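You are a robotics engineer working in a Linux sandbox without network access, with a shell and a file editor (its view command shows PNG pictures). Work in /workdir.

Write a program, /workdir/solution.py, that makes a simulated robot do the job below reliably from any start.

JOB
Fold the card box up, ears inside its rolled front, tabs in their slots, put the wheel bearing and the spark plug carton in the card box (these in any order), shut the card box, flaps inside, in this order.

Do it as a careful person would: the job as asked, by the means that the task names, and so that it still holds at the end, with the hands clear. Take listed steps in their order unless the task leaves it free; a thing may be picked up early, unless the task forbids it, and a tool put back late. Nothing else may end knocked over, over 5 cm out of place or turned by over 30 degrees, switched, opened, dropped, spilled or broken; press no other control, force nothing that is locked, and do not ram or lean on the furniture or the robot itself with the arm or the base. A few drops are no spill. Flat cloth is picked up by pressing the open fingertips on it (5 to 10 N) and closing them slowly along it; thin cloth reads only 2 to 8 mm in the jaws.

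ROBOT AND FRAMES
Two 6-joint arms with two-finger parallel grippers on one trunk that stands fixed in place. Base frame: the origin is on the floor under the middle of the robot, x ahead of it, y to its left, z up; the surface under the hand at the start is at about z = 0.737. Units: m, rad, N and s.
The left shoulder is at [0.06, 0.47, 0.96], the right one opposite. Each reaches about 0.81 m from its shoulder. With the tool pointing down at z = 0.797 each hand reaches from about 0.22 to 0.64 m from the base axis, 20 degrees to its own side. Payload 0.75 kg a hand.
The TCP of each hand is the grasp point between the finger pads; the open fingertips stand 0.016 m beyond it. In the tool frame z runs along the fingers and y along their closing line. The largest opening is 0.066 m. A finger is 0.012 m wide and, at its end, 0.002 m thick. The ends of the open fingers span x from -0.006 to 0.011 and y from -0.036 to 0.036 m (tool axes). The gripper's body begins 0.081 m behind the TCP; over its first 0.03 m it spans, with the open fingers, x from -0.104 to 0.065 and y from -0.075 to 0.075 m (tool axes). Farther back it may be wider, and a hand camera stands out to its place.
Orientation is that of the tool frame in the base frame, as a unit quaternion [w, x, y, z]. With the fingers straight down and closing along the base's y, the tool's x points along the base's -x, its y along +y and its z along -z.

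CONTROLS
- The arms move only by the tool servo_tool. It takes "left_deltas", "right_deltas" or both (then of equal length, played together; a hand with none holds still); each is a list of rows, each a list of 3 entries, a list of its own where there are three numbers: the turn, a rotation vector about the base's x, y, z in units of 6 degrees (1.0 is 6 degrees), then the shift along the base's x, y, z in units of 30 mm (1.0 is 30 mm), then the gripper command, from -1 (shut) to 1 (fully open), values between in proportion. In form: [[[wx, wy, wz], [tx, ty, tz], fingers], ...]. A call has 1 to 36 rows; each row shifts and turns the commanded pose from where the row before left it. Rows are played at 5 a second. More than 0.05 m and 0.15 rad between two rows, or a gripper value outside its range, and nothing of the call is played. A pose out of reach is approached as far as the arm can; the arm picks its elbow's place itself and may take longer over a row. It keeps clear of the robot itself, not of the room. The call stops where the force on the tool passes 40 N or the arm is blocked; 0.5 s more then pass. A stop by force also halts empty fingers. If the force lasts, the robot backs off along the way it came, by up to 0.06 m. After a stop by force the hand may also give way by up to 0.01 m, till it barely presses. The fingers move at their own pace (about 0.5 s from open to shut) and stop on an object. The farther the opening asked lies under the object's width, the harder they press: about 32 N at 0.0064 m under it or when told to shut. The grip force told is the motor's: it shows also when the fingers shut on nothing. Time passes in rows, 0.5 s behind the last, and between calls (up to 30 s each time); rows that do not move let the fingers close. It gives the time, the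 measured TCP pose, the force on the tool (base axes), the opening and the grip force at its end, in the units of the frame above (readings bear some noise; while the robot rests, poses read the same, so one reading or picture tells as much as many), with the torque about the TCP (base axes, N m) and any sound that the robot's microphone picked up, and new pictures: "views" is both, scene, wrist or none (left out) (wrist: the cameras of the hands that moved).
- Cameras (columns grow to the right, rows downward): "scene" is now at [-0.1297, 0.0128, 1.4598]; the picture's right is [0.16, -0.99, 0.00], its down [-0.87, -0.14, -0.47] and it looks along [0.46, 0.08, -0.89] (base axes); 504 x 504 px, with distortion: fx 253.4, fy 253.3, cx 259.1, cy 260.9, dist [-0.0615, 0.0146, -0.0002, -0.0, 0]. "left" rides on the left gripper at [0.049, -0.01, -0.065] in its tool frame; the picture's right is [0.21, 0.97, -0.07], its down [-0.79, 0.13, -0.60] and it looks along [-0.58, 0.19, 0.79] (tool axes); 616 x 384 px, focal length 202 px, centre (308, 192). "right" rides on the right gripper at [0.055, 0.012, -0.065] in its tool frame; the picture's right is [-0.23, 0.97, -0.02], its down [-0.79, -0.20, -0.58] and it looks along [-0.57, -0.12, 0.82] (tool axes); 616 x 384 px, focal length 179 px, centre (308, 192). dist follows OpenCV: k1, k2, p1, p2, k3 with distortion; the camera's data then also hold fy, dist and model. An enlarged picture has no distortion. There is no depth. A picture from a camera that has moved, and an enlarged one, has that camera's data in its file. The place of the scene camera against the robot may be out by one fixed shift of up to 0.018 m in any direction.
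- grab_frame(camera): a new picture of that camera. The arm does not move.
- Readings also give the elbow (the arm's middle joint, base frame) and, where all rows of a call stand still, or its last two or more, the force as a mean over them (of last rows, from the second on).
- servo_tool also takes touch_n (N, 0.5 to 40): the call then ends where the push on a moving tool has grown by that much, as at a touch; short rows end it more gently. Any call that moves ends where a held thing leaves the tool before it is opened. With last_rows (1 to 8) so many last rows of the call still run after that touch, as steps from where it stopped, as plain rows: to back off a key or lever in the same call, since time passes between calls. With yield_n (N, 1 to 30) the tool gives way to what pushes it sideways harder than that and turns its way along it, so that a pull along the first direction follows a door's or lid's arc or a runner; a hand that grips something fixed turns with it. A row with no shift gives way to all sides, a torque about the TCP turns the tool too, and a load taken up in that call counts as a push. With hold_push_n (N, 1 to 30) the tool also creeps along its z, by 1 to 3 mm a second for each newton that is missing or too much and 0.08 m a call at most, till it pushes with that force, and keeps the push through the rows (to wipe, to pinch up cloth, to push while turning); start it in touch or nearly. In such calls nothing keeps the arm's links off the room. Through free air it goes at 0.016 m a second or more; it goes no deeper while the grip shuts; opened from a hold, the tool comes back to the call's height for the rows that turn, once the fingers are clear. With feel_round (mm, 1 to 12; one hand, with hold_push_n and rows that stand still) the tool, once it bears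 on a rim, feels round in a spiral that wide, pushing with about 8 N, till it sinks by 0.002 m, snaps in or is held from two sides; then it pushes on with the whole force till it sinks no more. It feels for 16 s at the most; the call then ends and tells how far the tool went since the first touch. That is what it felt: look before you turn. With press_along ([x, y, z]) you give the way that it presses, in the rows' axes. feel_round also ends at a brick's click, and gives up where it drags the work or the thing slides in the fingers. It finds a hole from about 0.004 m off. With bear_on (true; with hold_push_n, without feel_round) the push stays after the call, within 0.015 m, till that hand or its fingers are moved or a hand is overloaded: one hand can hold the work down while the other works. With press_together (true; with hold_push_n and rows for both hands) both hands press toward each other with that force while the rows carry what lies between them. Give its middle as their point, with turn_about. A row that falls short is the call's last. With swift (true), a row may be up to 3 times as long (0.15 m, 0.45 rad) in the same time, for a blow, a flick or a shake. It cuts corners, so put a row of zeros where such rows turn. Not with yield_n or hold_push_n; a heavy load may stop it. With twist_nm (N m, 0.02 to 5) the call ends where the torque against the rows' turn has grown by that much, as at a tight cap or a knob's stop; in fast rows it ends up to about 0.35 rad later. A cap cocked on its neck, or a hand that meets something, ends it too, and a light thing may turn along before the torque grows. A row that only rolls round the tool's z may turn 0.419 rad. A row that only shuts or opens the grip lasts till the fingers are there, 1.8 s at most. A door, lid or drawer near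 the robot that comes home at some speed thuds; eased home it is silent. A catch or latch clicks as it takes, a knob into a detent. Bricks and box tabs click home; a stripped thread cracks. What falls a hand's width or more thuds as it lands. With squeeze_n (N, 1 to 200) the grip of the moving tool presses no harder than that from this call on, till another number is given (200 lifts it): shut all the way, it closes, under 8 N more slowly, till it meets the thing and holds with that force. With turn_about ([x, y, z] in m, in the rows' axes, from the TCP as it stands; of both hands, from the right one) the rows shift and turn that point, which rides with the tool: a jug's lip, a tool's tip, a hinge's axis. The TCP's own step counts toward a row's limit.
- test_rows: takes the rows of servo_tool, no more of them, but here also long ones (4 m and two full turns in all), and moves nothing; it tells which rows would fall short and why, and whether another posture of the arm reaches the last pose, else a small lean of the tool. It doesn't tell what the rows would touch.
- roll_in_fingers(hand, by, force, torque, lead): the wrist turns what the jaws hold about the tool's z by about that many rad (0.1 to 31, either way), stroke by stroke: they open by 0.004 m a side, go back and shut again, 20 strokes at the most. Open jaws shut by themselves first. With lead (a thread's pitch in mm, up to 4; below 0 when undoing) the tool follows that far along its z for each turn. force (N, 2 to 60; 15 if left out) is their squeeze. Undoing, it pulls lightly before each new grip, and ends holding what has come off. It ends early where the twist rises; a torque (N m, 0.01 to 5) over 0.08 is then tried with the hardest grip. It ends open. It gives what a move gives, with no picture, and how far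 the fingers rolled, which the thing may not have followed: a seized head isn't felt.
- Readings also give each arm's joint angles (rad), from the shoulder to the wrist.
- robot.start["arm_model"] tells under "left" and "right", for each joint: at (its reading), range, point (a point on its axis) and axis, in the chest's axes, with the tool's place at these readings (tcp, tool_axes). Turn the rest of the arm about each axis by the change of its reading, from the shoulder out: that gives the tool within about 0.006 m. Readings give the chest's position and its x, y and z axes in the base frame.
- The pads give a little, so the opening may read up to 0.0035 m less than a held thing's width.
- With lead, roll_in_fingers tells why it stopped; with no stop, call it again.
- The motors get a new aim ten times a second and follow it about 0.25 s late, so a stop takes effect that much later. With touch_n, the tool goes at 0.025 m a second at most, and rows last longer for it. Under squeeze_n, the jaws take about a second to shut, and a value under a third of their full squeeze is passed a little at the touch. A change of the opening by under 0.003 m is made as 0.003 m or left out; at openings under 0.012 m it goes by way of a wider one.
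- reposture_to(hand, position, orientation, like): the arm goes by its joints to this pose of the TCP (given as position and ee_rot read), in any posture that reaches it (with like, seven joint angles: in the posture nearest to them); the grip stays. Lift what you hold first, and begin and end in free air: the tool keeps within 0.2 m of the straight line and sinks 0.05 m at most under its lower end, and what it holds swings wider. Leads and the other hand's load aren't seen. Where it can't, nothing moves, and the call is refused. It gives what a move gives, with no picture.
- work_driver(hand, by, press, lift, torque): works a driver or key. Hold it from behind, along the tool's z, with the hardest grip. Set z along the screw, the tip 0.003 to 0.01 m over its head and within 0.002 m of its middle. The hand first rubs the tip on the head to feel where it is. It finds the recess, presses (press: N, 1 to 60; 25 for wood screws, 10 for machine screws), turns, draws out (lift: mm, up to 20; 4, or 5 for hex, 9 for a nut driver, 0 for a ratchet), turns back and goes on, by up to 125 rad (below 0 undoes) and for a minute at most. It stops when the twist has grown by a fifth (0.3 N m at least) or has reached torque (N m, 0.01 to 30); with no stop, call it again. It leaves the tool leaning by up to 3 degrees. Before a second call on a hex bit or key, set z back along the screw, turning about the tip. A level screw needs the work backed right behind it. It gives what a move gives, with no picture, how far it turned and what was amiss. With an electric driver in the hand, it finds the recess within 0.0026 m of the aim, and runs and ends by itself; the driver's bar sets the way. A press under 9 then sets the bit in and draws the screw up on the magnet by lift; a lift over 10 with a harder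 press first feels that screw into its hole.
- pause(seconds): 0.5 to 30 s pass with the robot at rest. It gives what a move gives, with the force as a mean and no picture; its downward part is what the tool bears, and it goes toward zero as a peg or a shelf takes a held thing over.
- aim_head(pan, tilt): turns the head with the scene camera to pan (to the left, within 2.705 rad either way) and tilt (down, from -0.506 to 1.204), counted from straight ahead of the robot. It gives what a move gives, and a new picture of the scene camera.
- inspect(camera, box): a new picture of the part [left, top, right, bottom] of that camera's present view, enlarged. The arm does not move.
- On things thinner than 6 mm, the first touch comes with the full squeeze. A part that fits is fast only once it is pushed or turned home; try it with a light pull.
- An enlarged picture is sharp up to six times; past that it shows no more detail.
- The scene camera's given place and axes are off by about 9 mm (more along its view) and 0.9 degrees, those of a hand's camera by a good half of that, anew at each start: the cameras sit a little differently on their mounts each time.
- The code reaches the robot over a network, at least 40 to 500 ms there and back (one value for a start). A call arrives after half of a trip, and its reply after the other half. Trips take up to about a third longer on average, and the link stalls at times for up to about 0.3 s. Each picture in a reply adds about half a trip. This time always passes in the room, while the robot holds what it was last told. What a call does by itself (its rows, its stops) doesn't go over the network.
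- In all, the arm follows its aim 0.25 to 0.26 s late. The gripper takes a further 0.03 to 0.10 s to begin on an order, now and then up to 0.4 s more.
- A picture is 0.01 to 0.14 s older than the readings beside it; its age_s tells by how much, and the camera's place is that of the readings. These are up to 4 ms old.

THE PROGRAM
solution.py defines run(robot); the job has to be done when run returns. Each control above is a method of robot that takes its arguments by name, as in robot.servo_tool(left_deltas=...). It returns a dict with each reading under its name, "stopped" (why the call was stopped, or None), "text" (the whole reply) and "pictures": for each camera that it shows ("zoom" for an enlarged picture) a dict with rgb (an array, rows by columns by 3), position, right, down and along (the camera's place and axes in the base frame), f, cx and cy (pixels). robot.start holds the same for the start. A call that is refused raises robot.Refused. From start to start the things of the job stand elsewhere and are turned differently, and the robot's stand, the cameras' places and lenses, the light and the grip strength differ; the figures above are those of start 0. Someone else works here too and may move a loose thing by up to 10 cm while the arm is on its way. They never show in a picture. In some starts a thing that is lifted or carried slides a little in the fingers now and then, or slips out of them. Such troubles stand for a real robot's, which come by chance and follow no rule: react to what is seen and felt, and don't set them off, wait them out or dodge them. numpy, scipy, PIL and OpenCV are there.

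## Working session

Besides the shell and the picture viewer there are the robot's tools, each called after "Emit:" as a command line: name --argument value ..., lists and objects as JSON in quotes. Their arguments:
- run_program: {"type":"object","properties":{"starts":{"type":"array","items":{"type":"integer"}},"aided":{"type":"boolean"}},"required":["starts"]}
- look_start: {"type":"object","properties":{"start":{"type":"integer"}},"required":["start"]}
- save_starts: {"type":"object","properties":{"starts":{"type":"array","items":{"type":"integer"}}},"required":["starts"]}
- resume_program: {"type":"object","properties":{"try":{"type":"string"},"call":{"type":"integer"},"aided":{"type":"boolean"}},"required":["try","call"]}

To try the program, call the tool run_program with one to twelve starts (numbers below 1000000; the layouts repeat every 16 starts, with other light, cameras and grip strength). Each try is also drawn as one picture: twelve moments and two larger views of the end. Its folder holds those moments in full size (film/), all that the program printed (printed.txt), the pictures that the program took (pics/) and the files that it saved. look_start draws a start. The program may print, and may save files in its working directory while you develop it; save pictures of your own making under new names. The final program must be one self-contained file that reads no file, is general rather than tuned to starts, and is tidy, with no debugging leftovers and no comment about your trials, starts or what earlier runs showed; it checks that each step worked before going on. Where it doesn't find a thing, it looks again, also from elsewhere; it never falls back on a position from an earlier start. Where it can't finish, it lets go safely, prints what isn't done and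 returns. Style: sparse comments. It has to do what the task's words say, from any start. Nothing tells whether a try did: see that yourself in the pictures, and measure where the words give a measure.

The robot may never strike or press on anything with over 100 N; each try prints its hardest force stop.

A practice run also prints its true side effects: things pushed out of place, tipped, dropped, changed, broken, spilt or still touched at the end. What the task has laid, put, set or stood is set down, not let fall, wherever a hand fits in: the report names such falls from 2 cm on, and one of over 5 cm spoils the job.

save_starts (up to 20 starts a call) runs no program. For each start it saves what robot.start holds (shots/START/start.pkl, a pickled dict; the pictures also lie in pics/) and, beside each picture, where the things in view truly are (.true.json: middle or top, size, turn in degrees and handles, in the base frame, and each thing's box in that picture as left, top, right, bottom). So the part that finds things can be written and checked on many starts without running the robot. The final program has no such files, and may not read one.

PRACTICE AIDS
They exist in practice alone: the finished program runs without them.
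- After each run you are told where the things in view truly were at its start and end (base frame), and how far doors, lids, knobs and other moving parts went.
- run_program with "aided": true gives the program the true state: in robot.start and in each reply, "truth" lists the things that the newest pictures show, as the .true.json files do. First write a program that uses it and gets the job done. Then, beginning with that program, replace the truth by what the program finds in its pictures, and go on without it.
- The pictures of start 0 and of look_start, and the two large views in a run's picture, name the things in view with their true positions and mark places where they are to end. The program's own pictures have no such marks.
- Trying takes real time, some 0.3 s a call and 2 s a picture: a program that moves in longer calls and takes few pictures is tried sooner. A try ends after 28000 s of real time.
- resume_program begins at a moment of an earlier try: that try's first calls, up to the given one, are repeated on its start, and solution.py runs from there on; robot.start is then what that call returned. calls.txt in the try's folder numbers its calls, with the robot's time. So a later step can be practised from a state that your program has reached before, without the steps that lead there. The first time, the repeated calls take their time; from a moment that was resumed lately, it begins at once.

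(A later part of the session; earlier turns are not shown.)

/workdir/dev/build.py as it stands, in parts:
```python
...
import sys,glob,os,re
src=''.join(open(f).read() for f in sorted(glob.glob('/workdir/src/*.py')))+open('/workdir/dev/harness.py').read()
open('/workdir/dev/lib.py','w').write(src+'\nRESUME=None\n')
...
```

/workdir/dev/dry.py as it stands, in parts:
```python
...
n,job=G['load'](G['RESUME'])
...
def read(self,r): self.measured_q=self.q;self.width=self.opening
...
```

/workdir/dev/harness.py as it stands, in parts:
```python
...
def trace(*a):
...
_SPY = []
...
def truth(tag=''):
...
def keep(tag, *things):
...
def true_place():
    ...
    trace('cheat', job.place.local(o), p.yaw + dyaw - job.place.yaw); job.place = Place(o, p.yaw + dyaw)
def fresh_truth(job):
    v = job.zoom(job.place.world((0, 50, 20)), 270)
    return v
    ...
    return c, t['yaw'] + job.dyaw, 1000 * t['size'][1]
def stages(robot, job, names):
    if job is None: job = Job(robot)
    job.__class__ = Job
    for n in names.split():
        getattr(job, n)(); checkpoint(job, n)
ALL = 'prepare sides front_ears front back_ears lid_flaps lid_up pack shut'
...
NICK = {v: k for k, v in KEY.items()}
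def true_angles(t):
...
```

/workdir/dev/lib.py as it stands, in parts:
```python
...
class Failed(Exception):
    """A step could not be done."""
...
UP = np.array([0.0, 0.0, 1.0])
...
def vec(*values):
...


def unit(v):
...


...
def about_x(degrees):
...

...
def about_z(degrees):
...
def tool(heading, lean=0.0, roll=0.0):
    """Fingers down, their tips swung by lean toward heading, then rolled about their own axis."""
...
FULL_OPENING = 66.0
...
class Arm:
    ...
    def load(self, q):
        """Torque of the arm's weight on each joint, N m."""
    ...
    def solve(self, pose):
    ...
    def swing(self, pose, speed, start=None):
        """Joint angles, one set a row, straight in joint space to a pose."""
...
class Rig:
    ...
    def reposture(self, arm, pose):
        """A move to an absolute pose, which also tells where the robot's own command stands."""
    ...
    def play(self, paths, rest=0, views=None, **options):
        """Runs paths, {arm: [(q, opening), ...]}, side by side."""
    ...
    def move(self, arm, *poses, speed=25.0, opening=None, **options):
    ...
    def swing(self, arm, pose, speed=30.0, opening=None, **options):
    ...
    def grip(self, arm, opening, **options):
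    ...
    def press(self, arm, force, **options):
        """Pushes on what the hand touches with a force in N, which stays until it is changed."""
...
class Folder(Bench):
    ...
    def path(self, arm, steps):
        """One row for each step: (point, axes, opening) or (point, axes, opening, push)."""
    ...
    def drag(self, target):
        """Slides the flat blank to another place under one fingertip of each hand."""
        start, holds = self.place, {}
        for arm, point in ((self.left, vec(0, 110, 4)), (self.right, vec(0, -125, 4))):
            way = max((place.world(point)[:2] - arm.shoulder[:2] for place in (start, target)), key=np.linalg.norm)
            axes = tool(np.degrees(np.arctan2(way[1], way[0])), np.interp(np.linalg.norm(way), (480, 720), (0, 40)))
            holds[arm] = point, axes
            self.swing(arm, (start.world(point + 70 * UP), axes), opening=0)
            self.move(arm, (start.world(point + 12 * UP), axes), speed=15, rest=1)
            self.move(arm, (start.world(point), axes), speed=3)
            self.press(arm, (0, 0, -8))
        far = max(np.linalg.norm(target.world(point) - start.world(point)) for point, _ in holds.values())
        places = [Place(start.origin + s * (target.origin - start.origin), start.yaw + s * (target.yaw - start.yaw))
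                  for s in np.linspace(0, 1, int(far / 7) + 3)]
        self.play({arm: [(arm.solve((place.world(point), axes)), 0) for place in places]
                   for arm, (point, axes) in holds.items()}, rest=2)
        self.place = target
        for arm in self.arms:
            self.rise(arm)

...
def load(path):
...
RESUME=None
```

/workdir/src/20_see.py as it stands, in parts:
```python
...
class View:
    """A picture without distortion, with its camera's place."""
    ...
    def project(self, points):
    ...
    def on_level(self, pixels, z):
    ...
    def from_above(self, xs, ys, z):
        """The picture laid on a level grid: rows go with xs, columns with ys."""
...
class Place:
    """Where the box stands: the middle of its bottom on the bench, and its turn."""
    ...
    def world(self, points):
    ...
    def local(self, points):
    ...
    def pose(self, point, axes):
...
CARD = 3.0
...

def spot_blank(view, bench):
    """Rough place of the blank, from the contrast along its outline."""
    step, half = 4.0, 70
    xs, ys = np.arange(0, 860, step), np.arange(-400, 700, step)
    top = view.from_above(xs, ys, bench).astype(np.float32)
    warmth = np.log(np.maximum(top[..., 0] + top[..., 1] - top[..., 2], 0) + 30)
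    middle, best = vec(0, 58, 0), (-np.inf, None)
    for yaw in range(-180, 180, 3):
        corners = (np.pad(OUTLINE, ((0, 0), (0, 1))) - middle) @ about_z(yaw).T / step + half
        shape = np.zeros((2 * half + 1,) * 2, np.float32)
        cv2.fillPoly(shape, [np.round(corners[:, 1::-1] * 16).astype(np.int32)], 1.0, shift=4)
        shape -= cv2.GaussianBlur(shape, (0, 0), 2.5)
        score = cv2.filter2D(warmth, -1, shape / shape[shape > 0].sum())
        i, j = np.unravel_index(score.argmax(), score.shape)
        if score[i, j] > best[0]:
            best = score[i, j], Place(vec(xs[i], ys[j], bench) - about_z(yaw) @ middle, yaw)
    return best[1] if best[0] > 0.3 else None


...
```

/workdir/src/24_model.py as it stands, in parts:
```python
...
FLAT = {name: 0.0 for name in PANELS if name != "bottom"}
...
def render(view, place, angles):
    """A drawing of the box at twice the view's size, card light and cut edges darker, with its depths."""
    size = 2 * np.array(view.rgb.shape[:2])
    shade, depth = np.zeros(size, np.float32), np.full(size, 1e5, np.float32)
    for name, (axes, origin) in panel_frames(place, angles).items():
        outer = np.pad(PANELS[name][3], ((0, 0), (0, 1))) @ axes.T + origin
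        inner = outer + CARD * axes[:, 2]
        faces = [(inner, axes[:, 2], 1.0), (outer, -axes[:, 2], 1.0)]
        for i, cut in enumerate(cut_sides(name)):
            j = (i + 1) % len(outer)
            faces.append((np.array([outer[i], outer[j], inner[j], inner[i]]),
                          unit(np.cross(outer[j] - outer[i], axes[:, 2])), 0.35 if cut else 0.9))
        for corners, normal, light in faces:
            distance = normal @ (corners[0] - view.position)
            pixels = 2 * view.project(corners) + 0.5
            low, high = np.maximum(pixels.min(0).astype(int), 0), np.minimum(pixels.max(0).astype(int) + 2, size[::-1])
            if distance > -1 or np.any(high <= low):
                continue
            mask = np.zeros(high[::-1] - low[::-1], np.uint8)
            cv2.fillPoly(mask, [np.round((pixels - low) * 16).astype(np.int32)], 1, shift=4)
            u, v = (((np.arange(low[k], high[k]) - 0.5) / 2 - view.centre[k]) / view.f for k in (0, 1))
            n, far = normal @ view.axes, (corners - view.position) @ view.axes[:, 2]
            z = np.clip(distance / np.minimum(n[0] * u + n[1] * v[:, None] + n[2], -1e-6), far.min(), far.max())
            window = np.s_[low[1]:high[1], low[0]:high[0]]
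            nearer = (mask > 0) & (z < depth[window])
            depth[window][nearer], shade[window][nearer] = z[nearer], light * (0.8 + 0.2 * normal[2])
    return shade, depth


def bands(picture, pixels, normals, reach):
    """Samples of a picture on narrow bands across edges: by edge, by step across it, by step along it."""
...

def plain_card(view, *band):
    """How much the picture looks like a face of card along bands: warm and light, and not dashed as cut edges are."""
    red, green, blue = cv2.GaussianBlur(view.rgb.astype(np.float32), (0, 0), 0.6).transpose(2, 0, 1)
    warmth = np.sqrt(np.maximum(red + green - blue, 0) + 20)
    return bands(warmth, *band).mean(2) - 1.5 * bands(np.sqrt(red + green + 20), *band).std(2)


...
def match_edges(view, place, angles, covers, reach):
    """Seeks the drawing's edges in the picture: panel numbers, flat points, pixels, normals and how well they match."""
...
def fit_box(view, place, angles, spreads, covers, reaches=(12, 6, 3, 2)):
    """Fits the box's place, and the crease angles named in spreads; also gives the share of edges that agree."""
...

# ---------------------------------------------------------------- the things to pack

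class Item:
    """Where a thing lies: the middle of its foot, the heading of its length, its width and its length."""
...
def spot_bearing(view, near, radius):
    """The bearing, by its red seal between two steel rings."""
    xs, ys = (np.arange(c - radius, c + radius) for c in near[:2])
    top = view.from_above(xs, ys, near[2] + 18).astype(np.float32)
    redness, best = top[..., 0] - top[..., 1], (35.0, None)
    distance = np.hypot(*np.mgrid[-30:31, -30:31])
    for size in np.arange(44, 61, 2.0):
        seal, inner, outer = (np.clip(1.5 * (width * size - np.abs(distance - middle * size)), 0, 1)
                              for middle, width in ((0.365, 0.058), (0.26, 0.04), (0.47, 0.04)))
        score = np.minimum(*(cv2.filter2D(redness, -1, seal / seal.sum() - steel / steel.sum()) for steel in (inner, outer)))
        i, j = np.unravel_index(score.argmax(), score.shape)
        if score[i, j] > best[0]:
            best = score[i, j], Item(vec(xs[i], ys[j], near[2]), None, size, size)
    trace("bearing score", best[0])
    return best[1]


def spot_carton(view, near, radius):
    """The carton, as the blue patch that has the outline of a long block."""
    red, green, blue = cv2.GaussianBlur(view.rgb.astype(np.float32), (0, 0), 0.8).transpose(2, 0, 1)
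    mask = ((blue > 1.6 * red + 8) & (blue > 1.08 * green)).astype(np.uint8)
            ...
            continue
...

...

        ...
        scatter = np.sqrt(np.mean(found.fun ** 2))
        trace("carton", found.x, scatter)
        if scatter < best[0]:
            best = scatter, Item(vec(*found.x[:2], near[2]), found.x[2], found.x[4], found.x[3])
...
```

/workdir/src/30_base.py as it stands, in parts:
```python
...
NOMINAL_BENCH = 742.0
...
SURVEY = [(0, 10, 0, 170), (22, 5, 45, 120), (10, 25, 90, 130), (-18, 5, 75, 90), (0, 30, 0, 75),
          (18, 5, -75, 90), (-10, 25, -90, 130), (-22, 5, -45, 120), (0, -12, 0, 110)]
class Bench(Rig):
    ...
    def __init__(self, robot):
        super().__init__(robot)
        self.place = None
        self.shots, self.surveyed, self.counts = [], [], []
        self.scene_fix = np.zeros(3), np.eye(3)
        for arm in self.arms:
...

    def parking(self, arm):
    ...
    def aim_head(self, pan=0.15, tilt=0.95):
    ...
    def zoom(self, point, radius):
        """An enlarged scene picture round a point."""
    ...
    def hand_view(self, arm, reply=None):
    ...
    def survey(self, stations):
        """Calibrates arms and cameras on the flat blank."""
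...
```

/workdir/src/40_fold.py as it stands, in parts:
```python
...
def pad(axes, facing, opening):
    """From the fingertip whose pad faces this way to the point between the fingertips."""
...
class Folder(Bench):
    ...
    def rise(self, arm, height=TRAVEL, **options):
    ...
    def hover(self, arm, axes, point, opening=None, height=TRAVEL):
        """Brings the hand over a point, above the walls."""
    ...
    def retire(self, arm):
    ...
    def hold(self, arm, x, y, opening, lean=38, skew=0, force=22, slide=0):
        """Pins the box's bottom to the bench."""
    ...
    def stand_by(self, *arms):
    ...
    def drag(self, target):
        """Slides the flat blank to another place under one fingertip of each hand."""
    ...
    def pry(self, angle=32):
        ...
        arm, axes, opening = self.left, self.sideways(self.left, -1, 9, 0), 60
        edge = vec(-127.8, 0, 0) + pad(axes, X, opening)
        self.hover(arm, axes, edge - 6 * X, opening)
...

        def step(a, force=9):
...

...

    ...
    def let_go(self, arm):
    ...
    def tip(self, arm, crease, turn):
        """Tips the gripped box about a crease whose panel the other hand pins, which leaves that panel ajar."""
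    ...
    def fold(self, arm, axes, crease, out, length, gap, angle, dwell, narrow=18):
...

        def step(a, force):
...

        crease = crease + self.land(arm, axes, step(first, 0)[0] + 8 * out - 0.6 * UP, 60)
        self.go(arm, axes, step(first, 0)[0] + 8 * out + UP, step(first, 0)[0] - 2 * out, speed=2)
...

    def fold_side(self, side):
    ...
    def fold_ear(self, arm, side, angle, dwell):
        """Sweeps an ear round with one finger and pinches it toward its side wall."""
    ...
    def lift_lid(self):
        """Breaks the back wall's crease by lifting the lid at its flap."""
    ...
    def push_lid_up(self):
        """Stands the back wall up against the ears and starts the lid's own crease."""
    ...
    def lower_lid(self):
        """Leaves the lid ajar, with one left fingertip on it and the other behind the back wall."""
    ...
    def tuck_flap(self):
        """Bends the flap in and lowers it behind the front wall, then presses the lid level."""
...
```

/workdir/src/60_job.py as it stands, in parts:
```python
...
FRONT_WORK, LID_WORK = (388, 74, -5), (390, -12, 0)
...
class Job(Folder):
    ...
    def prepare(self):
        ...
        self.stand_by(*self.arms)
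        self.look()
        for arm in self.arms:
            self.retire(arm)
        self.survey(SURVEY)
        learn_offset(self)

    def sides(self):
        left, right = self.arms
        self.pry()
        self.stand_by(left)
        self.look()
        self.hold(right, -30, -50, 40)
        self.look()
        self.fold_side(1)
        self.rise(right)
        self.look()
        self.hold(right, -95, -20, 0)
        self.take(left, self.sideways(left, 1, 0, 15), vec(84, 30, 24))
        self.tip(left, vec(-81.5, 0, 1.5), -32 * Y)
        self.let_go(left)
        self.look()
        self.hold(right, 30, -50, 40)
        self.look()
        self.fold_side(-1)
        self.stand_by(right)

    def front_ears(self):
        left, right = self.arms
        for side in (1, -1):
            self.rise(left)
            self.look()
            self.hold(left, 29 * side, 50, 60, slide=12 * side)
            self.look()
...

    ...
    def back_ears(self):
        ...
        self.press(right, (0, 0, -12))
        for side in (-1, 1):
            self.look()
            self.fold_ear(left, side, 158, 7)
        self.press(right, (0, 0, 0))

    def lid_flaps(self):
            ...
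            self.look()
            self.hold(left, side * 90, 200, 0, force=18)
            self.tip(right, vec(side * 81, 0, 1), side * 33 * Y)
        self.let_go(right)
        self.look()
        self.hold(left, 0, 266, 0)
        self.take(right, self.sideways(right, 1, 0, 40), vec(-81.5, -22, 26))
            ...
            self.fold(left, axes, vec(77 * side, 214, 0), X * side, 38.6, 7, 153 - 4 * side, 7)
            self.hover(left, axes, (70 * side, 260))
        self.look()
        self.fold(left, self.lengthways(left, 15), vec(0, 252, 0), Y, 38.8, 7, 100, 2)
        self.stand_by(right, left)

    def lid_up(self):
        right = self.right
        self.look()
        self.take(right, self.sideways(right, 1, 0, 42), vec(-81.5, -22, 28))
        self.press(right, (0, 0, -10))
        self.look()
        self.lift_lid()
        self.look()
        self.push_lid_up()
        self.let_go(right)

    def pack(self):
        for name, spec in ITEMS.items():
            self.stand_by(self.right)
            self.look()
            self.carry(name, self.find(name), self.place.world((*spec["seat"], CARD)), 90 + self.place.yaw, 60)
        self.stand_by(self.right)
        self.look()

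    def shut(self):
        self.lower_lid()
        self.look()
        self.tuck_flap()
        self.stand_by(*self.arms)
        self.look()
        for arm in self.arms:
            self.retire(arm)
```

View /workdir/v/a.png

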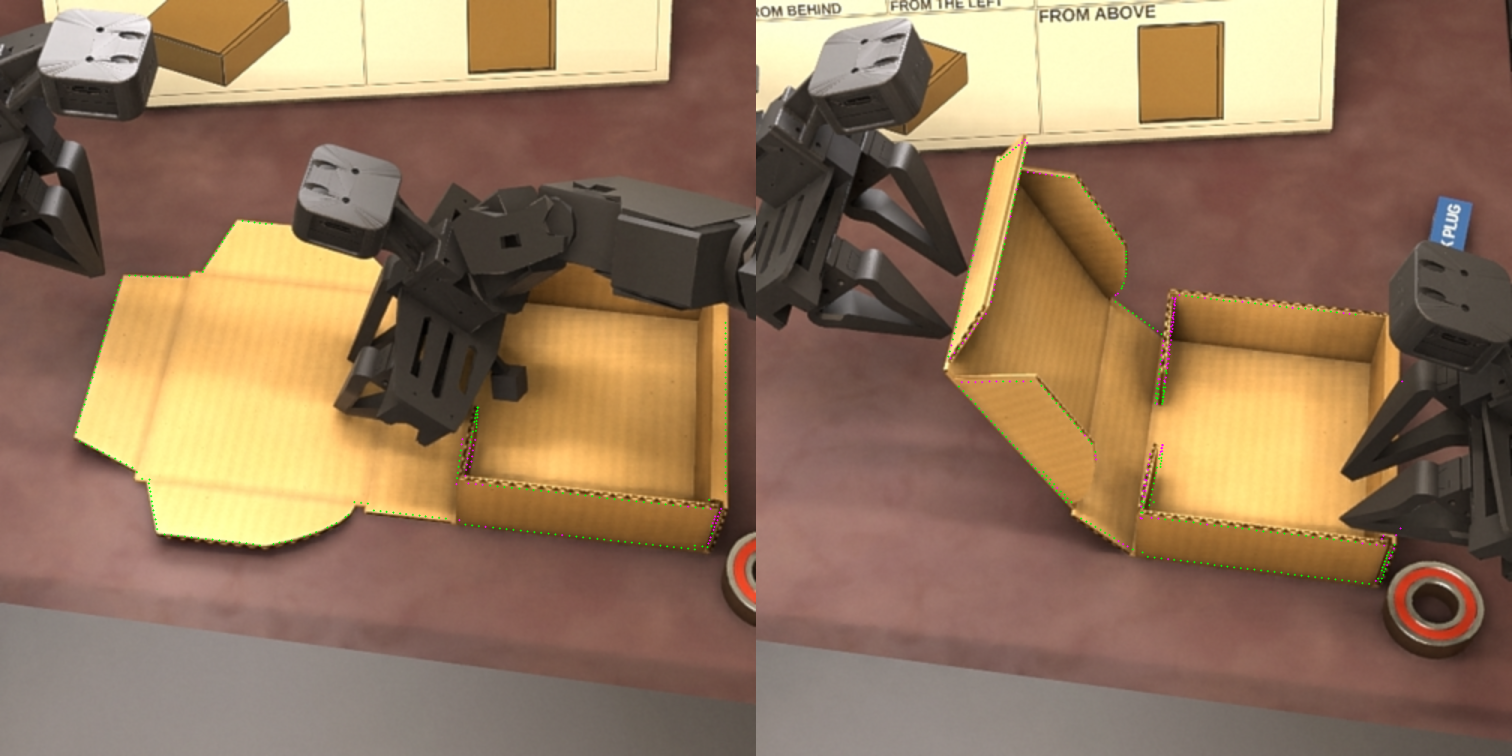

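```bash
cd /workdir && python3 - <<'E'
s=open('src/24_model.py').read()
s=s.replace('''            faces.append((np.array([outer[i], outer[j], inner[j], inner[i]]),
                          unit(np.cross(outer[j] - outer[i], axes[:, 2])), 0.35 if cut else 0.9))
''','''            normal = unit(np.cross(outer[j] - outer[i], axes[:, 2]))
            faces.append((np.array([outer[i], outer[j], inner[j], inner[i]]), normal, 0.35 if cut or normal[2] < 0.3 else 1.0))
''')
s=s.replace('''

# ---------------------------------------------------------------- the things to pack''','''

def seek_box(view, place, angles):
    """Rough place of a box that is not where it was, from the slopes of its drawing."""
    def slopes(picture):
        picture = cv2.GaussianBlur(cv2.resize(picture, (252, 252), interpolation=cv2.INTER_AREA), (0, 0), 1.5)
        field = np.dstack(np.gradient(picture))
        return field / (np.linalg.norm(field, axis=2, keepdims=True) + 0.2)

    seen, best = slopes(warmth_of(view.rgb.astype(np.float32))), (-np.inf, place)
    middle = view.on_level(view.centre, place.origin[2])
    for yaw in place.yaw + np.arange(-30, 31, 3):
        trial = Place(middle - about_z(yaw) @ vec(0, 55, 0), yaw)
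        drawn = slopes(8 * render(view, trial, angles)[0])
        score = cv2.matchTemplate(np.pad(seen, ((70, 70), (70, 70), (0, 0))), drawn, cv2.TM_CCORR)
        i, j = np.unravel_index(score.argmax(), score.shape)
        if score[i, j] > best[0]:
            pixel = view.project(trial.origin) + vec(j - 70, i - 70) * len(view.rgb) / 252
            best = score[i, j], Place(view.on_level(pixel, place.origin[2]), yaw)
    return best[1]


def seek_angle(view, place, angles, name, covers, choices):
    """The one among the choices for a crease's angle that shows the most edges where they should be."""
    def support(angle):
        good = match_edges(view, place, {**angles, name: angle}, covers, 2.5)[-1]
        return good.sum() - 0.4 * len(good)

    return float(max(choices, key=support))


# ---------------------------------------------------------------- the things to pack''')
s=s.replace('''def plain_card(''','''def warmth_of(rgb):
    return np.sqrt(np.maximum(rgb[..., 0] + rgb[..., 1] - rgb[..., 2], 0) + 20)


def plain_card(''')
s=s.replace('''    red, green, blue = cv2.GaussianBlur(view.rgb.astype(np.float32), (0, 0), 0.6).transpose(2, 0, 1)
    warmth = np.sqrt(np.maximum(red + green - blue, 0) + 20)
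    return bands(warmth, *band).mean(2) - 1.5 * bands(np.sqrt(red + green + 20), *band).std(2)
''','''    rgb = cv2.GaussianBlur(view.rgb.astype(np.float32), (0, 0), 0.6)
    return bands(warmth_of(rgb), *band).mean(2) - 1.5 * bands(np.sqrt(rgb[..., :2].sum(2) + 20), *band).std(2)
''')
s=s.replace('''    trace("bearing score", best[0])\n''','').replace('''        trace("carton", found.x, scatter)\n''','')
open('src/24_model.py','w').write(s)

s=open('src/30_base.py').read()
s+='''
    def covers(self):
        return np.vstack([arm.balls(arm.measured_q, arm.width) for arm in self.arms])

    def look(self, sought=None, choices=range(0, 131, 5)):
        """Measures where the box stands and how its loose panels lie; the sought crease may be at any angle."""
        view, covers = self.zoom(self.place.world((0, 55, 20)), 270), self.covers()
        before = self.place, dict(self.angles)
        spreads = {name: 3.0 for name in self.loose}
        place, angles, share = fit_box(view, self.place, self.angles, spreads, covers)
        if share < 0.6:
            other = fit_box(view, seek_box(view, self.place, self.angles), self.angles, spreads, covers)
            place, angles, share = max((place, angles, share), other, key=lambda fit: fit[2])
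        if sought:
            self.loose.add(sought)
            angles[sought] = seek_angle(view, place, angles, sought, covers, choices)
            place, angles, share = fit_box(view, place, angles, {**spreads, sought: 10.0}, covers, (6, 3, 2))
        self.place, self.angles = place, angles
        judge(self, view, before, covers, sought, share)
        return angles.get(sought)
'''
s=s.replace("        self.place = None\n","        self.place = None\n        self.angles, self.loose = dict(FLAT), set()\n")
open('src/30_base.py','w').write(s)

s=open('src/40_fold.py').read()
s=s.replace("edge = vec(-127.8, 0, 0)","edge = vec(-129.5, 0, 0)").replace("step(first, 0)[0] + 8 * out","step(first, 0)[0] + 10 * out")
open('src/40_fold.py','w').write(s)
E
cat > src/50_items.py <<'E'


# ---------------------------------------------------------------- moving the bearing and the carton

SPOTTERS = {"bearing": spot_bearing, "carton": spot_carton}
SQUEEZE = {"bearing": 28, "carton": 7}
PLATE_EDGE = 172.0


class Packer(Folder):
    def find(self, name, near=None):
        """Looks for a thing with the scene camera, close by a place if one is given."""
        level = self.place.origin[2]
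        for middle, radius in ([(near, 130)] if near is not None else []) + [
                (vec(410, -110, level), 250), (vec(400, 170, level), 270), (vec(400, -330, level), 250)]:
            item = SPOTTERS[name](self.zoom(middle, radius), middle, radius)
            if item:
                judge_item(self, name, item, "scene")
                return item
        raise Failed(f"the {name} is not in sight")

    def strain(self, pose):
        """How awkward a pose is for the right arm: 0 if it is well within reach and clear of the robot."""
        arm = self.right
        q = arm.solve(pose)
        balls = arm.balls(q, FULL_OPENING)[:-8]
        return sum(max(0, over) for over in (q[1] - 62, 36 - q[2], 18 - q[4], q[4] - 115, abs(q[5]) - 160,
                                             PLATE_EDGE + 25 - np.min(balls[:, 0] - balls[:, 3])))

    def plan_grasp(self, item, target, heading):
        """Tool axes for taking a thing and for setting it down on the target, with its length along the heading."""
        def cost(plan):
            first, last, lean, tilt = plan
            return sum(10 * self.strain((foot + height * UP, tool(turn, lean) @ about_x(tilt))) + abs(turn - 65) / 30
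                       for foot, turn in ((item.foot, first), (target, last)) for height in (5, 70)) \\
                + abs(lean - 8) / 3 + abs(tilt)

        if item.heading is None:
            turns = [(first, last) for first in (0, 25, 50) for last in ((0, 25, 50) if heading is None else (heading,))]
        else:
            first = (item.heading + 45) % 180 - 45
            turns = [(first, first if heading is None else heading)]
        first, last, lean, tilt = min([(*pair, lean, tilt) for pair in turns for lean in (0, 8, 16, 24, 30)
                                       for tilt in (0, -8, 8, -16, 16, -24, 24)], key=cost)
        trace("grasp", first, last, lean, tilt, cost((first, last, lean, tilt)))
        return [tool(turn, lean) @ about_x(tilt) for turn in (first, last)]

    def carry(self, name, item, target, heading, height):
        arm = self.right
        axes, there = self.plan_grasp(item, target, heading)
        self.rise(arm, 110)
        self.swing(arm, (item.foot + 70 * UP, axes), opening=FULL_OPENING)
        reply = self.move(arm, (item.foot + 45 * UP, axes), speed=12, rest=2, views="wrist")
        view = self.hand_view(arm, reply)
        keep("item_" + name, view, self.place, item)
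        close = SPOTTERS[name](view, item.foot, 110)
        judge_item(self, name, close, "hand")
        item = close or item
        self.move(arm, (item.foot + 32 * UP, axes), (item.foot + 5 * UP, axes), speed=8, rest=2)
        self.grip(arm, 0, squeeze_n=SQUEEZE[name])
        trace("gripped", name, arm.width, item.width)
        self.carrying = True
        top = max(item.foot[2], target[2]) + 5 + height
        self.move(arm, (vec(*item.foot[:2], top), axes), (vec(*target[:2], top), there), (target + 16 * UP, there), speed=18)
        self.move(arm, (target + 4 * UP, there), speed=4, rest=2)
        self.carrying = False
        self.grip(arm, min(arm.width + 14, FULL_OPENING), squeeze_n=200)
        self.rise(arm)
E
python3 - <<'E'
s=open('/workdir/src/60_job.py').read()
a=s.index('ITEMS =');b=s.index('    def sides')
s=s[:a]+'''SEATS = {"bearing": (-25, 0), "carton": (36, 4)}
PARKING = {"bearing": (285, -155), "carton": (535, -150)}
ROLLED = {"front": 89.5, "top": 81.0, "inner": 98.5, ("side", 1): 90.0, ("side", -1): 90.0,
          ("front ear", 1): 89.6, ("front ear", -1): 89.6}


class Job(Packer):
    def work_place(self, x, y, yaw):
        return Place((x, y, self.place.origin[2]), yaw)

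    def expect(self, angles):
        self.angles.update(angles)
        self.loose.update(angles)

    def prepare(self):
        for arm in self.arms:
            self.reposture(arm, self.parking(arm))
        self.aim_head()
        self.place = spot_blank(self.zoom(vec(400, 100, NOMINAL_BENCH), 400), NOMINAL_BENCH)
        self.survey(SURVEY[::2])
        learn_offset(self)
        for name, spot in PARKING.items():
            item = self.find(name)
            x, y = item.foot[:2]
            if y > -138 and 255 < x < 545 or y > -200 and 330 < x < 460 or y > -100:
                self.carry(name, item, vec(*spot, self.place.origin[2]), None, 8)
                self.retire(self.right)
        self.drag(self.work_place(*FRONT_WORK))
        for arm in self.arms:
            self.retire(arm)
        self.look()
        self.survey(SURVEY)
        self.stand_by(*self.arms)
        learn_offset(self)

'''+s[b:]
s=s.replace('''        self.stand_by(left)
        self.look()
        self.hold(right, -30, -50, 40)
        self.look()
        self.fold_side(1)
        self.rise(right)
        self.look()''','''        self.stand_by(left, right)
        self.look(("side", 1))
        self.hold(right, -30, -50, 40)
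        self.look()
        self.fold_side(1)
        self.stand_by(left, right)
        self.expect({("side", 1): 88, ("front ear", 1): -12, ("back ear", 1): -12})
        self.look(("side", 1))''')
s=s.replace('''        self.let_go(left)
        self.look()
        self.hold(right, 30, -50, 40)
        self.look()
        self.fold_side(-1)
        self.stand_by(right)
''','''        self.let_go(left)
        self.stand_by(left, right)
        self.look(("side", -1))
        self.hold(right, 30, -50, 40)
        self.look()
        self.fold_side(-1)
        self.stand_by(left, right)
        self.expect({("side", -1): 88, ("front ear", -1): -12, ("back ear", -1): -12})
        self.look(("side", -1))
''')
s=s.replace('''            self.rise(left)
            self.look()
            self.hold(left, 29''','''            self.hold(left, 29''').replace('''            self.stand_by(right)
        self.stand_by(left)

    def front(self):
        left, right = self.arms
        self.look()
''','''            self.stand_by(right, left)
            self.expect({("front ear", side): 90})
            self.look(("front ear", side))

    def front(self):
        left, right = self.arms
''')
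s=s.replace('''        self.stand_by(right)
        self.look()
        self.hold(left, 25''','''        self.stand_by(right, left)
        self.expect({"front": 2, "top": 15, "inner": 5})
        self.look("top", range(0, 50, 5))
        self.hold(left, 25''')
s=s.replace('''88, 0)
        self.look()''','''88, 0)
        self.stand_by(right)
        self.expect({"front": 40})
        self.look("front", range(0, 70, 3))''')
s=s.replace('''        self.rise(right)
        self.stand_by(left)

    def back_ears''','''        self.stand_by(right, left)
        self.angles.update(ROLLED)
        self.loose -= set(ROLLED)

    def back_ears''')
s=s.replace('''        for side in (-1, 1):
            self.look()
            self.fold_ear(left, side, 158, 7)
''','''        self.look()
        for side in (-1, 1):
            self.fold_ear(left, side, 158, 7)
            self.stand_by(left)
            self.expect({("back ear", side): 92})
            self.look(("back ear", side))
''')
s=s.replace('''            self.look()
            self.hold(left, side * 90, 200, 0, force=18)
            self.tip(right, vec(side * 81, 0, 1), side * 33 * Y)
''','''            self.hold(left, side * 90, 200, 0, force=18)
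            self.tip(right, vec(side * 81, 0, 1), side * 33 * Y)
            self.stand_by(left)
            self.look(("wing", side))
''')
s=s.replace('''        self.stand_by(left)
        self.look()
        self.hold(right, 0, 142, 34, lean=36, skew=5)
        for side in (-1, 1):
            self.look()
''','''        self.stand_by(left, right)
        self.look("flap")
        self.hold(right, 0, 142, 34, lean=36, skew=5)
        self.look()
        for side in (-1, 1):
''')
s=s.replace('''            self.hover(left, axes, (70 * side, 260))
        self.look()
''','''            self.hover(left, axes, (40 * side, 300))
            self.expect({("wing", side): 92})
            self.look(("wing", side))
''')
s=s.replace('''        right = self.right
        self.look()
''','''        right = self.right
        self.look("flap")
''')
s=s.replace('''        self.lift_lid()
        self.look()
        self.push_lid_up()
        self.let_go(right)
''','''        self.lift_lid()
        self.push_lid_up()
        self.let_go(right)
        self.stand_by(right)
        self.expect({"back": 46, "lid": 15})
        self.look("back", range(20, 70, 2))
''')
a=s.index('    def pack')
s=s[:a]+'''    def pack(self):
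        for name, seat in SEATS.items():
            self.retire(self.right)
            self.look()
            self.carry(name, self.find(name), self.place.world((*seat, CARD)), 90 + self.place.yaw, 58)
        self.stand_by(self.right)
        self.look()

    def shut(self):
        self.lower_lid()
        self.expect({"back": 90, "lid": 63})
        self.look()
        self.tuck_flap()
        self.stand_by(*self.arms)
        self.expect({"back": 88, "lid": 91, "flap": 88})
        self.look("lid", range(50, 100, 2))
        for arm in self.arms:
            self.retire(arm)
'''
open('/workdir/src/60_job.py','w').write(s)

s=open('/workdir/dev/harness.py').read()
a=s.index('def fresh_truth');b=s.index('def stages')
s=s[:a]+'''def true_pose():
    T = {x['name']: x for x in _SPY[0].last.get('truth') or []}
    n = sum('card box ' + k in T for k in ('left side', 'right side', 'front wall', 'back wall')) + ('card box' in T)
    if n >= 3: return true_place()
    if 'card box' in T: return Place(1000 * np.array(T['card box']['centre']) - (0, 0, 1.5), T['card box']['yaw'])
def learn_offset(job):
    if 'DRY' in globals() or 'truth' not in _SPY[0].last: return
    job.zoom(job.place.world((0, 0, 0)), 130)
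    p = true_pose(); job.ref = p, job.place
    trace('offset', job.place.origin - p.origin, job.place.yaw - p.yaw)
def mine(job, p):
    return job.ref[1].world(job.ref[0].local(p))
def judge(job, view, before, covers, sought, share):
    p = true_pose(); A = true_angles(_SPY[0].last.get('truth')); truth('look')
    new = p and hasattr(job, 'ref') and Place(mine(job, p.origin), p.yaw + job.ref[1].yaw - job.ref[0].yaw)
    keep('look', view, before, covers, sought, set(job.loose), new)
    e = new and np.append(new.local(job.place.origin)[:2], job.place.yaw - new.yaw)
    bad = ' '.join('%s%+d' % (NICK[k], round(job.angles[k] - a)) for k, a in A.items() if abs(job.angles[k] - a) > (2.5 if k == sought else 5))
    if not A and sought: bad = '%s=%d' % (NICK[sought], job.angles[sought])
    if bad or share < .65 or (new and np.abs(e * (1, 1, 2)).max() > 1.6): trace('  SEEN %.2f' % share, e, bad)
def judge_item(job, name, item, tag):
    t = {x['name']: x for x in _SPY[0].last.get('truth') or []}.get({'bearing': 'wheel bearing', 'carton': 'spark plug carton'}[name])
    trace('item', name, tag, item and item.foot[:2], item and t and (item.foot - mine(job, 1000 * np.array(t['centre'])))[:2])
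'''+s[b:]
open('/workdir/dev/harness.py','w').write(s)
E
cat > exp/f1.py <<'E'
def main(robot, job):
    if 'DRY' in globals():
        job.__class__=Job;job.place=job.work_place(*FRONT_WORK);job.sounds=[];job.angles=dict(FLAT);job.loose=set()
        Job.look=lambda s,n=None,c=None:s.angles.get(n);Job.find=lambda s,n,near=None:Item(vec(*PARKING[n],s.place.origin[2]),None if n=='bearing' else 118,25,88)
        globals()['judge_item']=lambda *a:0
        for a in job.arms:a.push=np.zeros(3)
        return stages(robot,job,ALL[8:])
    done=RESUME and RESUME.split('ck_')[1][:-4]
    stages(robot,job,' '.join(ALL.split()[ALL.split().index(done)+1:]) if done else ALL)
E
python3 dev/build.py exp/f1.py 7 cal && python3 dev/dry.py | tail -4; python3 dev/build.py exp/f1.py
```

```text
resume 007_start12 25Traceback (most recent call last):
  File "/workdir/dev/build.py", line 13, in <module>
    compile(open('/workdir/solution.py').read(),'solution.py','exec')
    ~~~~~~~^^^^^^^^^^^^^^^^^^^^^^^^^^^^^^^^^^^^^^^^^^^^^^^^^^^^^^^^^^
  File "solution.py", line 1182
    for foot, turn in ((item.foot, first), (target, last)) for height in (5, 70)) \\
                                                                                   ^
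SyntaxError: unexpected character after line continuation character
Traceback (most recent call last):
  File "/workdir/dev/build.py", line 13, in <module>
    compile(open('/workdir/solution.py').read(),'solution.py','exec')
    ~~~~~~~^^^^^^^^^^^^^^^^^^^^^^^^^^^^^^^^^^^^^^^^^^^^^^^^^^^^^^^^^^
  File "solution.py", line 1182
    for foot, turn in ((item.foot, first), (target, last)) for height in (5, 70)) \\
                                                                                   ^
SyntaxError: unexpected character after line continuation character
```

```bash
cd /workdir && sed -i 's/\\\\$/\\/' src/50_items.py && python3 dev/build.py exp/f1.py 7 cal && python3 dev/dry.py | tail -4; python3 dev/build.py exp/f1.py
```

```text
resume 007_start12 25
![342] carry<pack<stages rows 8 gap (298, 0, 17) plate 178 table 65 xmax 615 r sh<59 el>47 wr 73..77 roll -91..-90 dq 0
![343] carry<pack<stages rows 3 gap (298, 0, 17) plate 178 table 65 xmax 615 r sh<59 el>48 wr 73..73 roll -91..-91 dq 0
![344] carry<pack<stages rows 17 gap (136, 0, 17) plate 178 table 78 xmax 616 r sh<58 el>46 wr 68..80 roll -91..-43 dq 4
dry done, 876 s
```

Emit:
run_program --starts '[0,14]' --aided true

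```text
start 0: the program ran to its end; ended at 114 s after 46 calls; force stops 0; side effects: parts box roll is still touched; parts box inner is still touched; parts box back is still touched; picture: runs/041_start0/film.png
truly, at the start (base frame, m): card box middle [0.423, 0.146, 0.739], turned 38.0 degrees; wheel bearing middle [0.293, -0.05, 0.746], turned -118.0 degrees; card box inside top [0.422, 0.148, 0.74], turned 38.0 degrees; spark plug carton middle [0.527, -0.037, 0.748], turned 27.0 degrees; card box back wall middle [0.365, 0.222, 0.739], turned to -0.0 degrees (shut 90.0, open 0.0); card box left back ear middle [0.282, 0.157, 0.739], turned to 0.0 degrees (shut 90.0, open 0.0); card box lid middle [0.309, 0.294, 0.739], turned to -0.0 degrees (shut 90.0, open 0.0); card box left front ear middle [0.399, 0.005, 0.739], turned to -0.0 degrees (shut 90.0, open 0.0); card box right back ear middle [0.448, 0.286, 0.739], turned to 0.0 degrees (shut 90.0, open 0.0); card box left side middle [0.34, 0.082, 0.739], turned to -0.0 degrees (shut 90.0, open 0.0); card box left lid wing middle [0.232, 0.238, 0.739], turned to 0.0 degrees (shut 90.0, open 0.0); card box right side middle [0.507, 0.211, 0.739], turned to -0.0 degrees (shut 90.0, open 0.0); card box right lid wing middle [0.383, 0.354, 0.739], turned to 0.0 degrees (shut 90.0, open 0.0); card box front wall middle [0.482, 0.071, 0.739], turned to -0.0 degrees (shut 90.0, open 0.0); card box lid flap middle [0.257, 0.362, 0.739], turned to 0.0 degrees (shut 90.0, open 0.0); blue fuse middle [0.489, -0.243, 0.764], turned -94.0 degrees
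truly, at the end (base frame, m): card box middle [0.423, 0.146, 0.739], turned 38.0 degrees; wheel bearing middle [0.287, -0.155, 0.746], turned -116.0 degrees; card box inside top [0.422, 0.148, 0.74], turned 38.0 degrees; spark plug carton middle [0.537, -0.147, 0.748], turned 28.0 degrees; card box wall top middle [0.499, 0.049, 0.739], turned to -0.0 degrees (shut 90.0, open 0.0); card box back wall middle [0.365, 0.222, 0.739], turned to -0.0 degrees (shut 90.0, open 0.0); card box inner wall middle [0.515, 0.028, 0.739], turned to 0.0 degrees (shut 90.0, open 0.0); card box front wall middle [0.482, 0.071, 0.739], turned to -0.0 degrees (shut 90.0, open 0.0); card box lid middle [0.309, 0.294, 0.739], turned to 0.2 degrees (shut 90.0, open 0.0); card box right back ear middle [0.448, 0.286, 0.739], turned to 0.0 degrees (shut 90.0, open 0.0); card box left front ear middle [0.399, 0.005, 0.739], turned to -0.0 degrees (shut 90.0, open 0.0); card box left back ear middle [0.282, 0.157, 0.739], turned to 0.0 degrees (shut 90.0, open 0.0); card box right front ear middle [0.566, 0.134, 0.739], turned to -0.0 degrees (shut 90.0, open 0.0); card box right lid wing middle [0.383, 0.354, 0.739], turned to 0.0 degrees (shut 90.0, open 0.0); card box left lid wing middle [0.232, 0.238, 0.739], turned to 0.0 degrees (shut 90.0, open 0.0); card box right side middle [0.507, 0.211, 0.739], turned to 0.0 degrees (shut 90.0, open 0.0)
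truly, parts that move: card box back wall turns from 90 (shut) to 0 (open) degrees: -0 at the start, -0 to -0 on the way, -0 at the end; card box left back ear turns from 90 (shut) to 0 (open) degrees: 0 at the start, 0 to 0 on the way, 0 at the end; card box lid turns from 90 (shut) to 0 (open) degrees: -0 at the start, -0 to 0.2 on the way, 0.2 at the end; card box left front ear turns from 90 (shut) to 0 (open) degrees: -0 at the start, -0 to -0 on the way, -0 at the end; card box right back ear turns from 90 (shut) to 0 (open) degrees: 0 at the start, 0 to 0 on the way, 0 at the end; card box left side turns from 90 (shut) to 0 (open) degrees: -0 at the start, -0 to -0 on the way, 0 at the end; card box left lid wing turns from 90 (shut) to 0 (open) degrees: 0 at the start, 0 to 0 on the way, 0 at the end; card box right side turns from 90 (shut) to 0 (open) degrees: -0 at the start, -0 to -0 on the way, 0 at the end

start 14: the program ran to its end; ended at 6 s after 4 calls; force stops 0; side effects: none; picture: runs/041_start14/film.png
truly, at the start (base frame, m): card box middle [0.446, 0.124, 0.74], turned -32.0 degrees; wheel bearing middle [0.314, -0.06, 0.747], turned -119.0 degrees; card box inside top [0.447, 0.126, 0.741], turned -32.0 degrees; spark plug carton middle [0.431, -0.113, 0.75], turned 58.0 degrees; card box left side middle [0.356, 0.18, 0.74], turned to -0.0 degrees (shut 90.0, open 0.0); card box left front ear middle [0.305, 0.097, 0.74], turned to -0.0 degrees (shut 90.0, open 0.0); card box front wall middle [0.395, 0.043, 0.74], turned to -0.0 degrees (shut 90.0, open 0.0); card box left back ear middle [0.407, 0.261, 0.74], turned to 0.0 degrees (shut 90.0, open 0.0); card box wall top middle [0.381, 0.019, 0.74],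 turned to -0.0 degrees (shut 90.0, open 0.0); card box inner wall middle [0.367, -0.003, 0.74], turned to 0.0 degrees (shut 90.0, open 0.0); card box back wall middle [0.496, 0.205, 0.74], turned to -0.0 degrees (shut 90.0, open 0.0); card box right side middle [0.536, 0.068, 0.74], turned to -0.0 degrees (shut 90.0, open 0.0); card box right front ear middle [0.484, -0.014, 0.74], turned to -0.0 degrees (shut 90.0, open 0.0); card box left lid wing middle [0.465, 0.335, 0.74], turned to 0.0 degrees (shut 90.0, open 0.0); card box lid middle [0.544, 0.282, 0.74], turned to -0.0 degrees (shut 90.0, open 0.0); card box right back ear middle [0.586, 0.149, 0.74], turned to 0.0 degrees (shut 90.0, open 0.0)
truly, at the end (base frame, m): card box middle [0.446, 0.124, 0.74], turned -32.0 degrees; wheel bearing middle [0.314, -0.06, 0.747], turned -119.0 degrees; card box inside top [0.447, 0.126, 0.741], turned -32.0 degrees; spark plug carton middle [0.431, -0.113, 0.75], turned 58.0 degrees; red fuse middle [0.538, -0.335, 0.763], turned -97.0 degrees; blue fuse middle [0.543, -0.294, 0.763], turned -97.0 degrees; card box left lid wing middle [0.465, 0.335, 0.74], turned to 0.0 degrees (shut 90.0, open 0.0); card box left back ear middle [0.407, 0.261, 0.74], turned to 0.0 degrees (shut 90.0, open 0.0); polishing arbor middle [0.357, 0.703, 0.779], turned -86.0 degrees; yellow fuse middle [0.592, -0.342, 0.763], turned -97.0 degrees; green fuse middle [0.597, -0.301, 0.763], turned -97.0 degrees; felt wheel middle [0.442, 0.709, 0.772], turned -86.0 degrees; steel flange middle [0.507, 0.678, 0.774], turned -86.0 degrees; arbor holder middle [0.446, 0.709, 0.756], turned -86.0 degrees; card box lid middle [0.544, 0.282, 0.74], turned to -0.0 degrees (shut 90.0, open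 0.0); card box lid flap middle [0.59, 0.355, 0.74], turned to 0.0 degrees (shut 90.0, open 0.0)
truly, parts that move: card box left side turns from 90 (shut) to 0 (open) degrees: -0 at the start, -0 to -0 on the way, -0 at the end; card box left front ear turns from 90 (shut) to 0 (open) degrees: -0 at the start, -0 to -0 on the way, -0 at the end; card box front wall turns from 90 (shut) to 0 (open) degrees: -0 at the start, -0 to -0 on the way, -0 at the end; card box left back ear turns from 90 (shut) to 0 (open) degrees: 0 at the start, 0 to 0 on the way, 0 at the end; card box wall top turns from 90 (shut) to 0 (open) degrees: -0 at the start, -0 to -0 on the way, -0 at the end; card box inner wall turns from 90 (shut) to 0 (open) degrees: 0 at the start, 0 to 0 on the way, 0 at the end; card box back wall turns from 90 (shut) to 0 (open) degrees: -0 at the start, -0 to -0 on the way, -0 at the end; card box right side turns from 90 (shut) to 0 (open) degrees: -0 at the start, -0 to -0 on the way, -0 at the end
```

```bash
cd /workdir && ./t
```

```text
== 041_start0 04_15:02
16 shots 230 173 209 236 188 282 277 262 194 152 moved  2.1 -10.5 -6.7
16 calibrated 424.8 144.1 735.3 37.61 0.35  0.5 -0.2 0.2 -0.4 -1.4 1.3  0. 0.4 -0.2 -1.6 0.7 -1.9
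17 scene 303 -4.6 -9.6 2.   0.3 -0.3 -0.3
18 offset  1.8 -1.9 -2.2 -0.39
19 item bearing scene 293. -52. -0.5 -1. 
19 grasp 50 50 8 0 2.00
21 item bearing hand 382. -69. -2.3 0.6
23 gripped bearing 54.10 54.00
29 item carton scene 529.7 -39.3 2.2 0.3
29 grasp 27.53 27.53 24 0 10.33
31 item carton hand 525.4 -41.2 -2.1 -1.6
33 gripped carton 24.00 23.50
46 EXC 'main' 1536 'stages' 1512 'prepare' 1248 'drag' 907 'play' 269 'row' 214 Failed'the right hand cannot reach 393. -42. 739.  53. 39. 101. -14. 6. 20.'
46 end 423 146 739 38 0
== 041_start14 04_15:02
4 EXC 'main' 1536 'stages' 1512 'prepare' 1240 'survey' 784 'survey_pose' 768 AttributeError"'NoneType' object has no attribute 'world'"
4 end 446 124 740 -32 0
```

```bash
cd /workdir && python3 - <<'E'
import sys,glob,json;sys.path.insert(0,'dev')
from lib import *
from PIL import Image
rows=[]
for d in ('041_start14','041_start0'):
    f=sorted(glob.glob('runs/'+d+'/pics/*_zoom.png'))[0];im=np.array(Image.open(f).convert('RGB'))[90:400,50:420];r,g,b=im.astype('f4').transpose(2,0,1)
    F=[np.sqrt(np.maximum(r+g-k*b,0)+20) for k in(1,1.5,2)]
    rows.append(np.hstack([im]+[np.dstack([((x-4)*16).clip(0,255).astype('u1')]*3) for x in F]))
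Image.fromarray(np.vstack(rows)).save('v/a.png')
E
```

```text
(no output)
```

View /workdir/v/a.png

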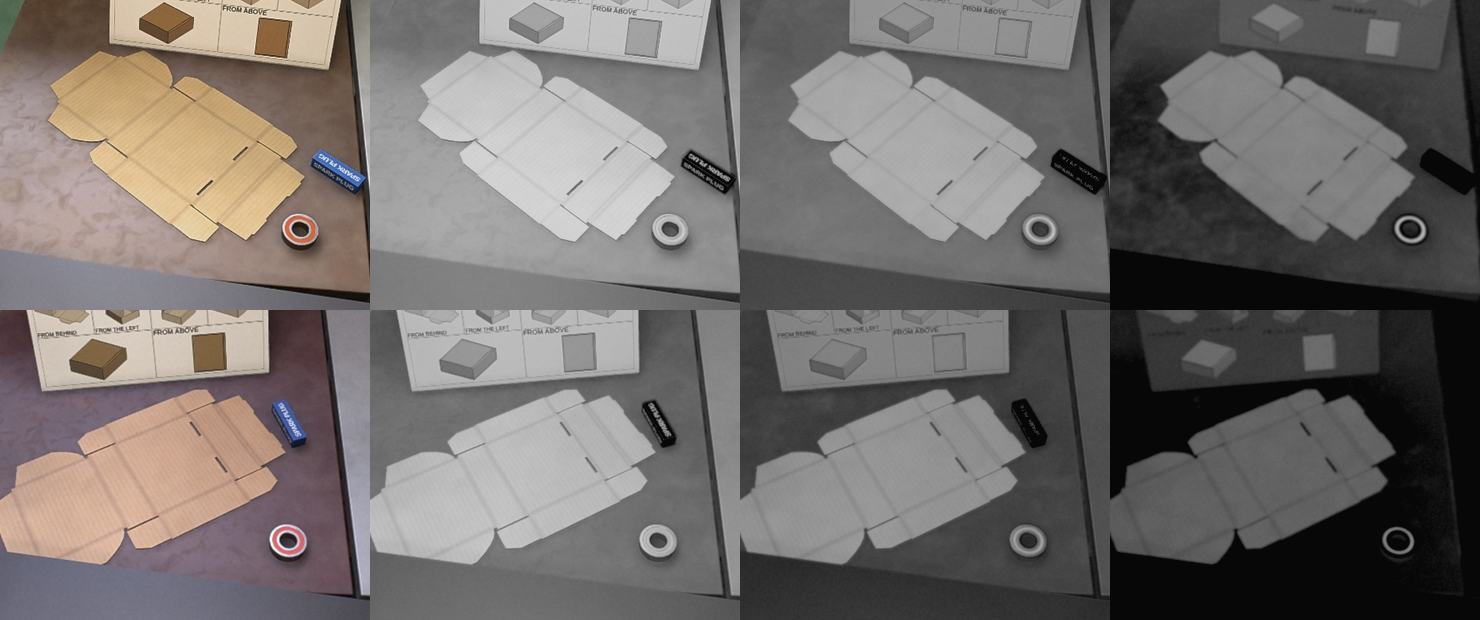

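```bash
cd /workdir && python3 - <<'E'
s=open('src/24_model.py').read()
s=s.replace('''def warmth_of(rgb):
    return np.sqrt(np.maximum(rgb[..., 0] + rgb[..., 1] - rgb[..., 2], 0) + 20)


''','').replace("warmth_of(view.rgb.astype(np.float32))","warmth(view.rgb)").replace("warmth_of(","warmth(")
open('src/24_model.py','w').write(s)
s=open('src/20_see.py').read()
s=s.replace('''def spot_blank(''','''def warmth(rgb, blue=1.6):
    """High on card, and low on the bench even where that shines."""
    return np.sqrt(np.maximum(rgb @ np.float32([1, 1, -blue]), 0) + 20)


def spot_blank(''')
s=s.replace('''    top = view.from_above(xs, ys, bench).astype(np.float32)
    warmth = np.log(np.maximum(top[..., 0] + top[..., 1] - top[..., 2], 0) + 30)
''','''    top = warmth(view.from_above(xs, ys, bench), 1.9)
''').replace("cv2.filter2D(warmth,","cv2.filter2D(top,").replace("    return best[1] if best[0] > 0.3 else None","    trace('blank', best[0])\n    return best[1] if best[0] > 1.3 else None")
open('src/20_see.py','w').write(s)
s=open('src/40_fold.py').read()
a=s.index('        start, holds = self.place, {}');b=s.index('        self.place = target\n        for arm in self.arms:')
s=s[:a]+'''        def pose(arm, point):
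            way = point[:2] - arm.shoulder[:2]
            return point, tool(np.degrees(np.arctan2(way[1], way[0])), np.interp(np.linalg.norm(way), (500, 720), (0, 40)))

        start, holds = self.place, {self.left: vec(0, 100, 4), self.right: vec(0, -145, 4)}
        for arm, point in holds.items():
            self.swing(arm, pose(arm, start.world(point + 70 * UP)), opening=0)
            self.move(arm, pose(arm, start.world(point + 12 * UP)), speed=15, rest=1)
            self.move(arm, pose(arm, start.world(point)), speed=3)
            self.press(arm, (0, 0, -8))
        far = max(np.linalg.norm(target.world(point) - start.world(point)) for point in holds.values())
        places = [Place(start.origin + s * (target.origin - start.origin), start.yaw + s * (target.yaw - start.yaw))
                  for s in np.linspace(0, 1, int(far / 7) + 3)]
        self.play({arm: [(arm.solve(pose(arm, place.world(point))), 0) for place in places]
                   for arm, point in holds.items()}, rest=2)
'''+s[b:]
open('src/40_fold.py','w').write(s)
E
python3 dev/build.py exp/f1.py; python3 - <<'E' | tr '\n' ' '
import sys,glob,json;sys.path.insert(0,'/workdir/dev')
from lib import *
for s in range(16):
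    p=spot_blank(View(pickle.load(open(f'/workdir/shots/{s}/start.pkl','rb'))['pictures']['scene']),742);print(s,p and (*p.origin[:2].astype(int).tolist(),p.yaw),';')
E
sed -i "/trace('blank'/d" src/20_see.py; python3 dev/build.py exp/f1.py
```

```text
blank 2.66 0 (416, 150, 39.0) ; blank 2.46 1 (493, 18, -6.0) ; blank 2.66 2 (498, 80, -18.0) ; blank 2.62 3 (430, 45, 36.0) ; blank 3.15 4 (405, 50, 9.0) ; blank 3.05 5 (413, 61, 30.0) ; blank 2.97 6 (395, 97, -30.0) ; blank 2.50 7 (343, 121, -21.0) ; blank 1.67 8 (317, 40, 18.0) ; blank 3.08 9 (397, 180, 18.0) ; blank 3.29 10 (395, 115, 24.0) ; blank 3.31 11 (336, 66, 0.0) ; blank 3.20 12 (409, 94, -6.0) ; blank 1.74 13 (431, 115, -12.0) ; blank 1.96 14 (424, 123, -33.0) ; blank 2.83 15 (350, 98, 6.0) ; 
```

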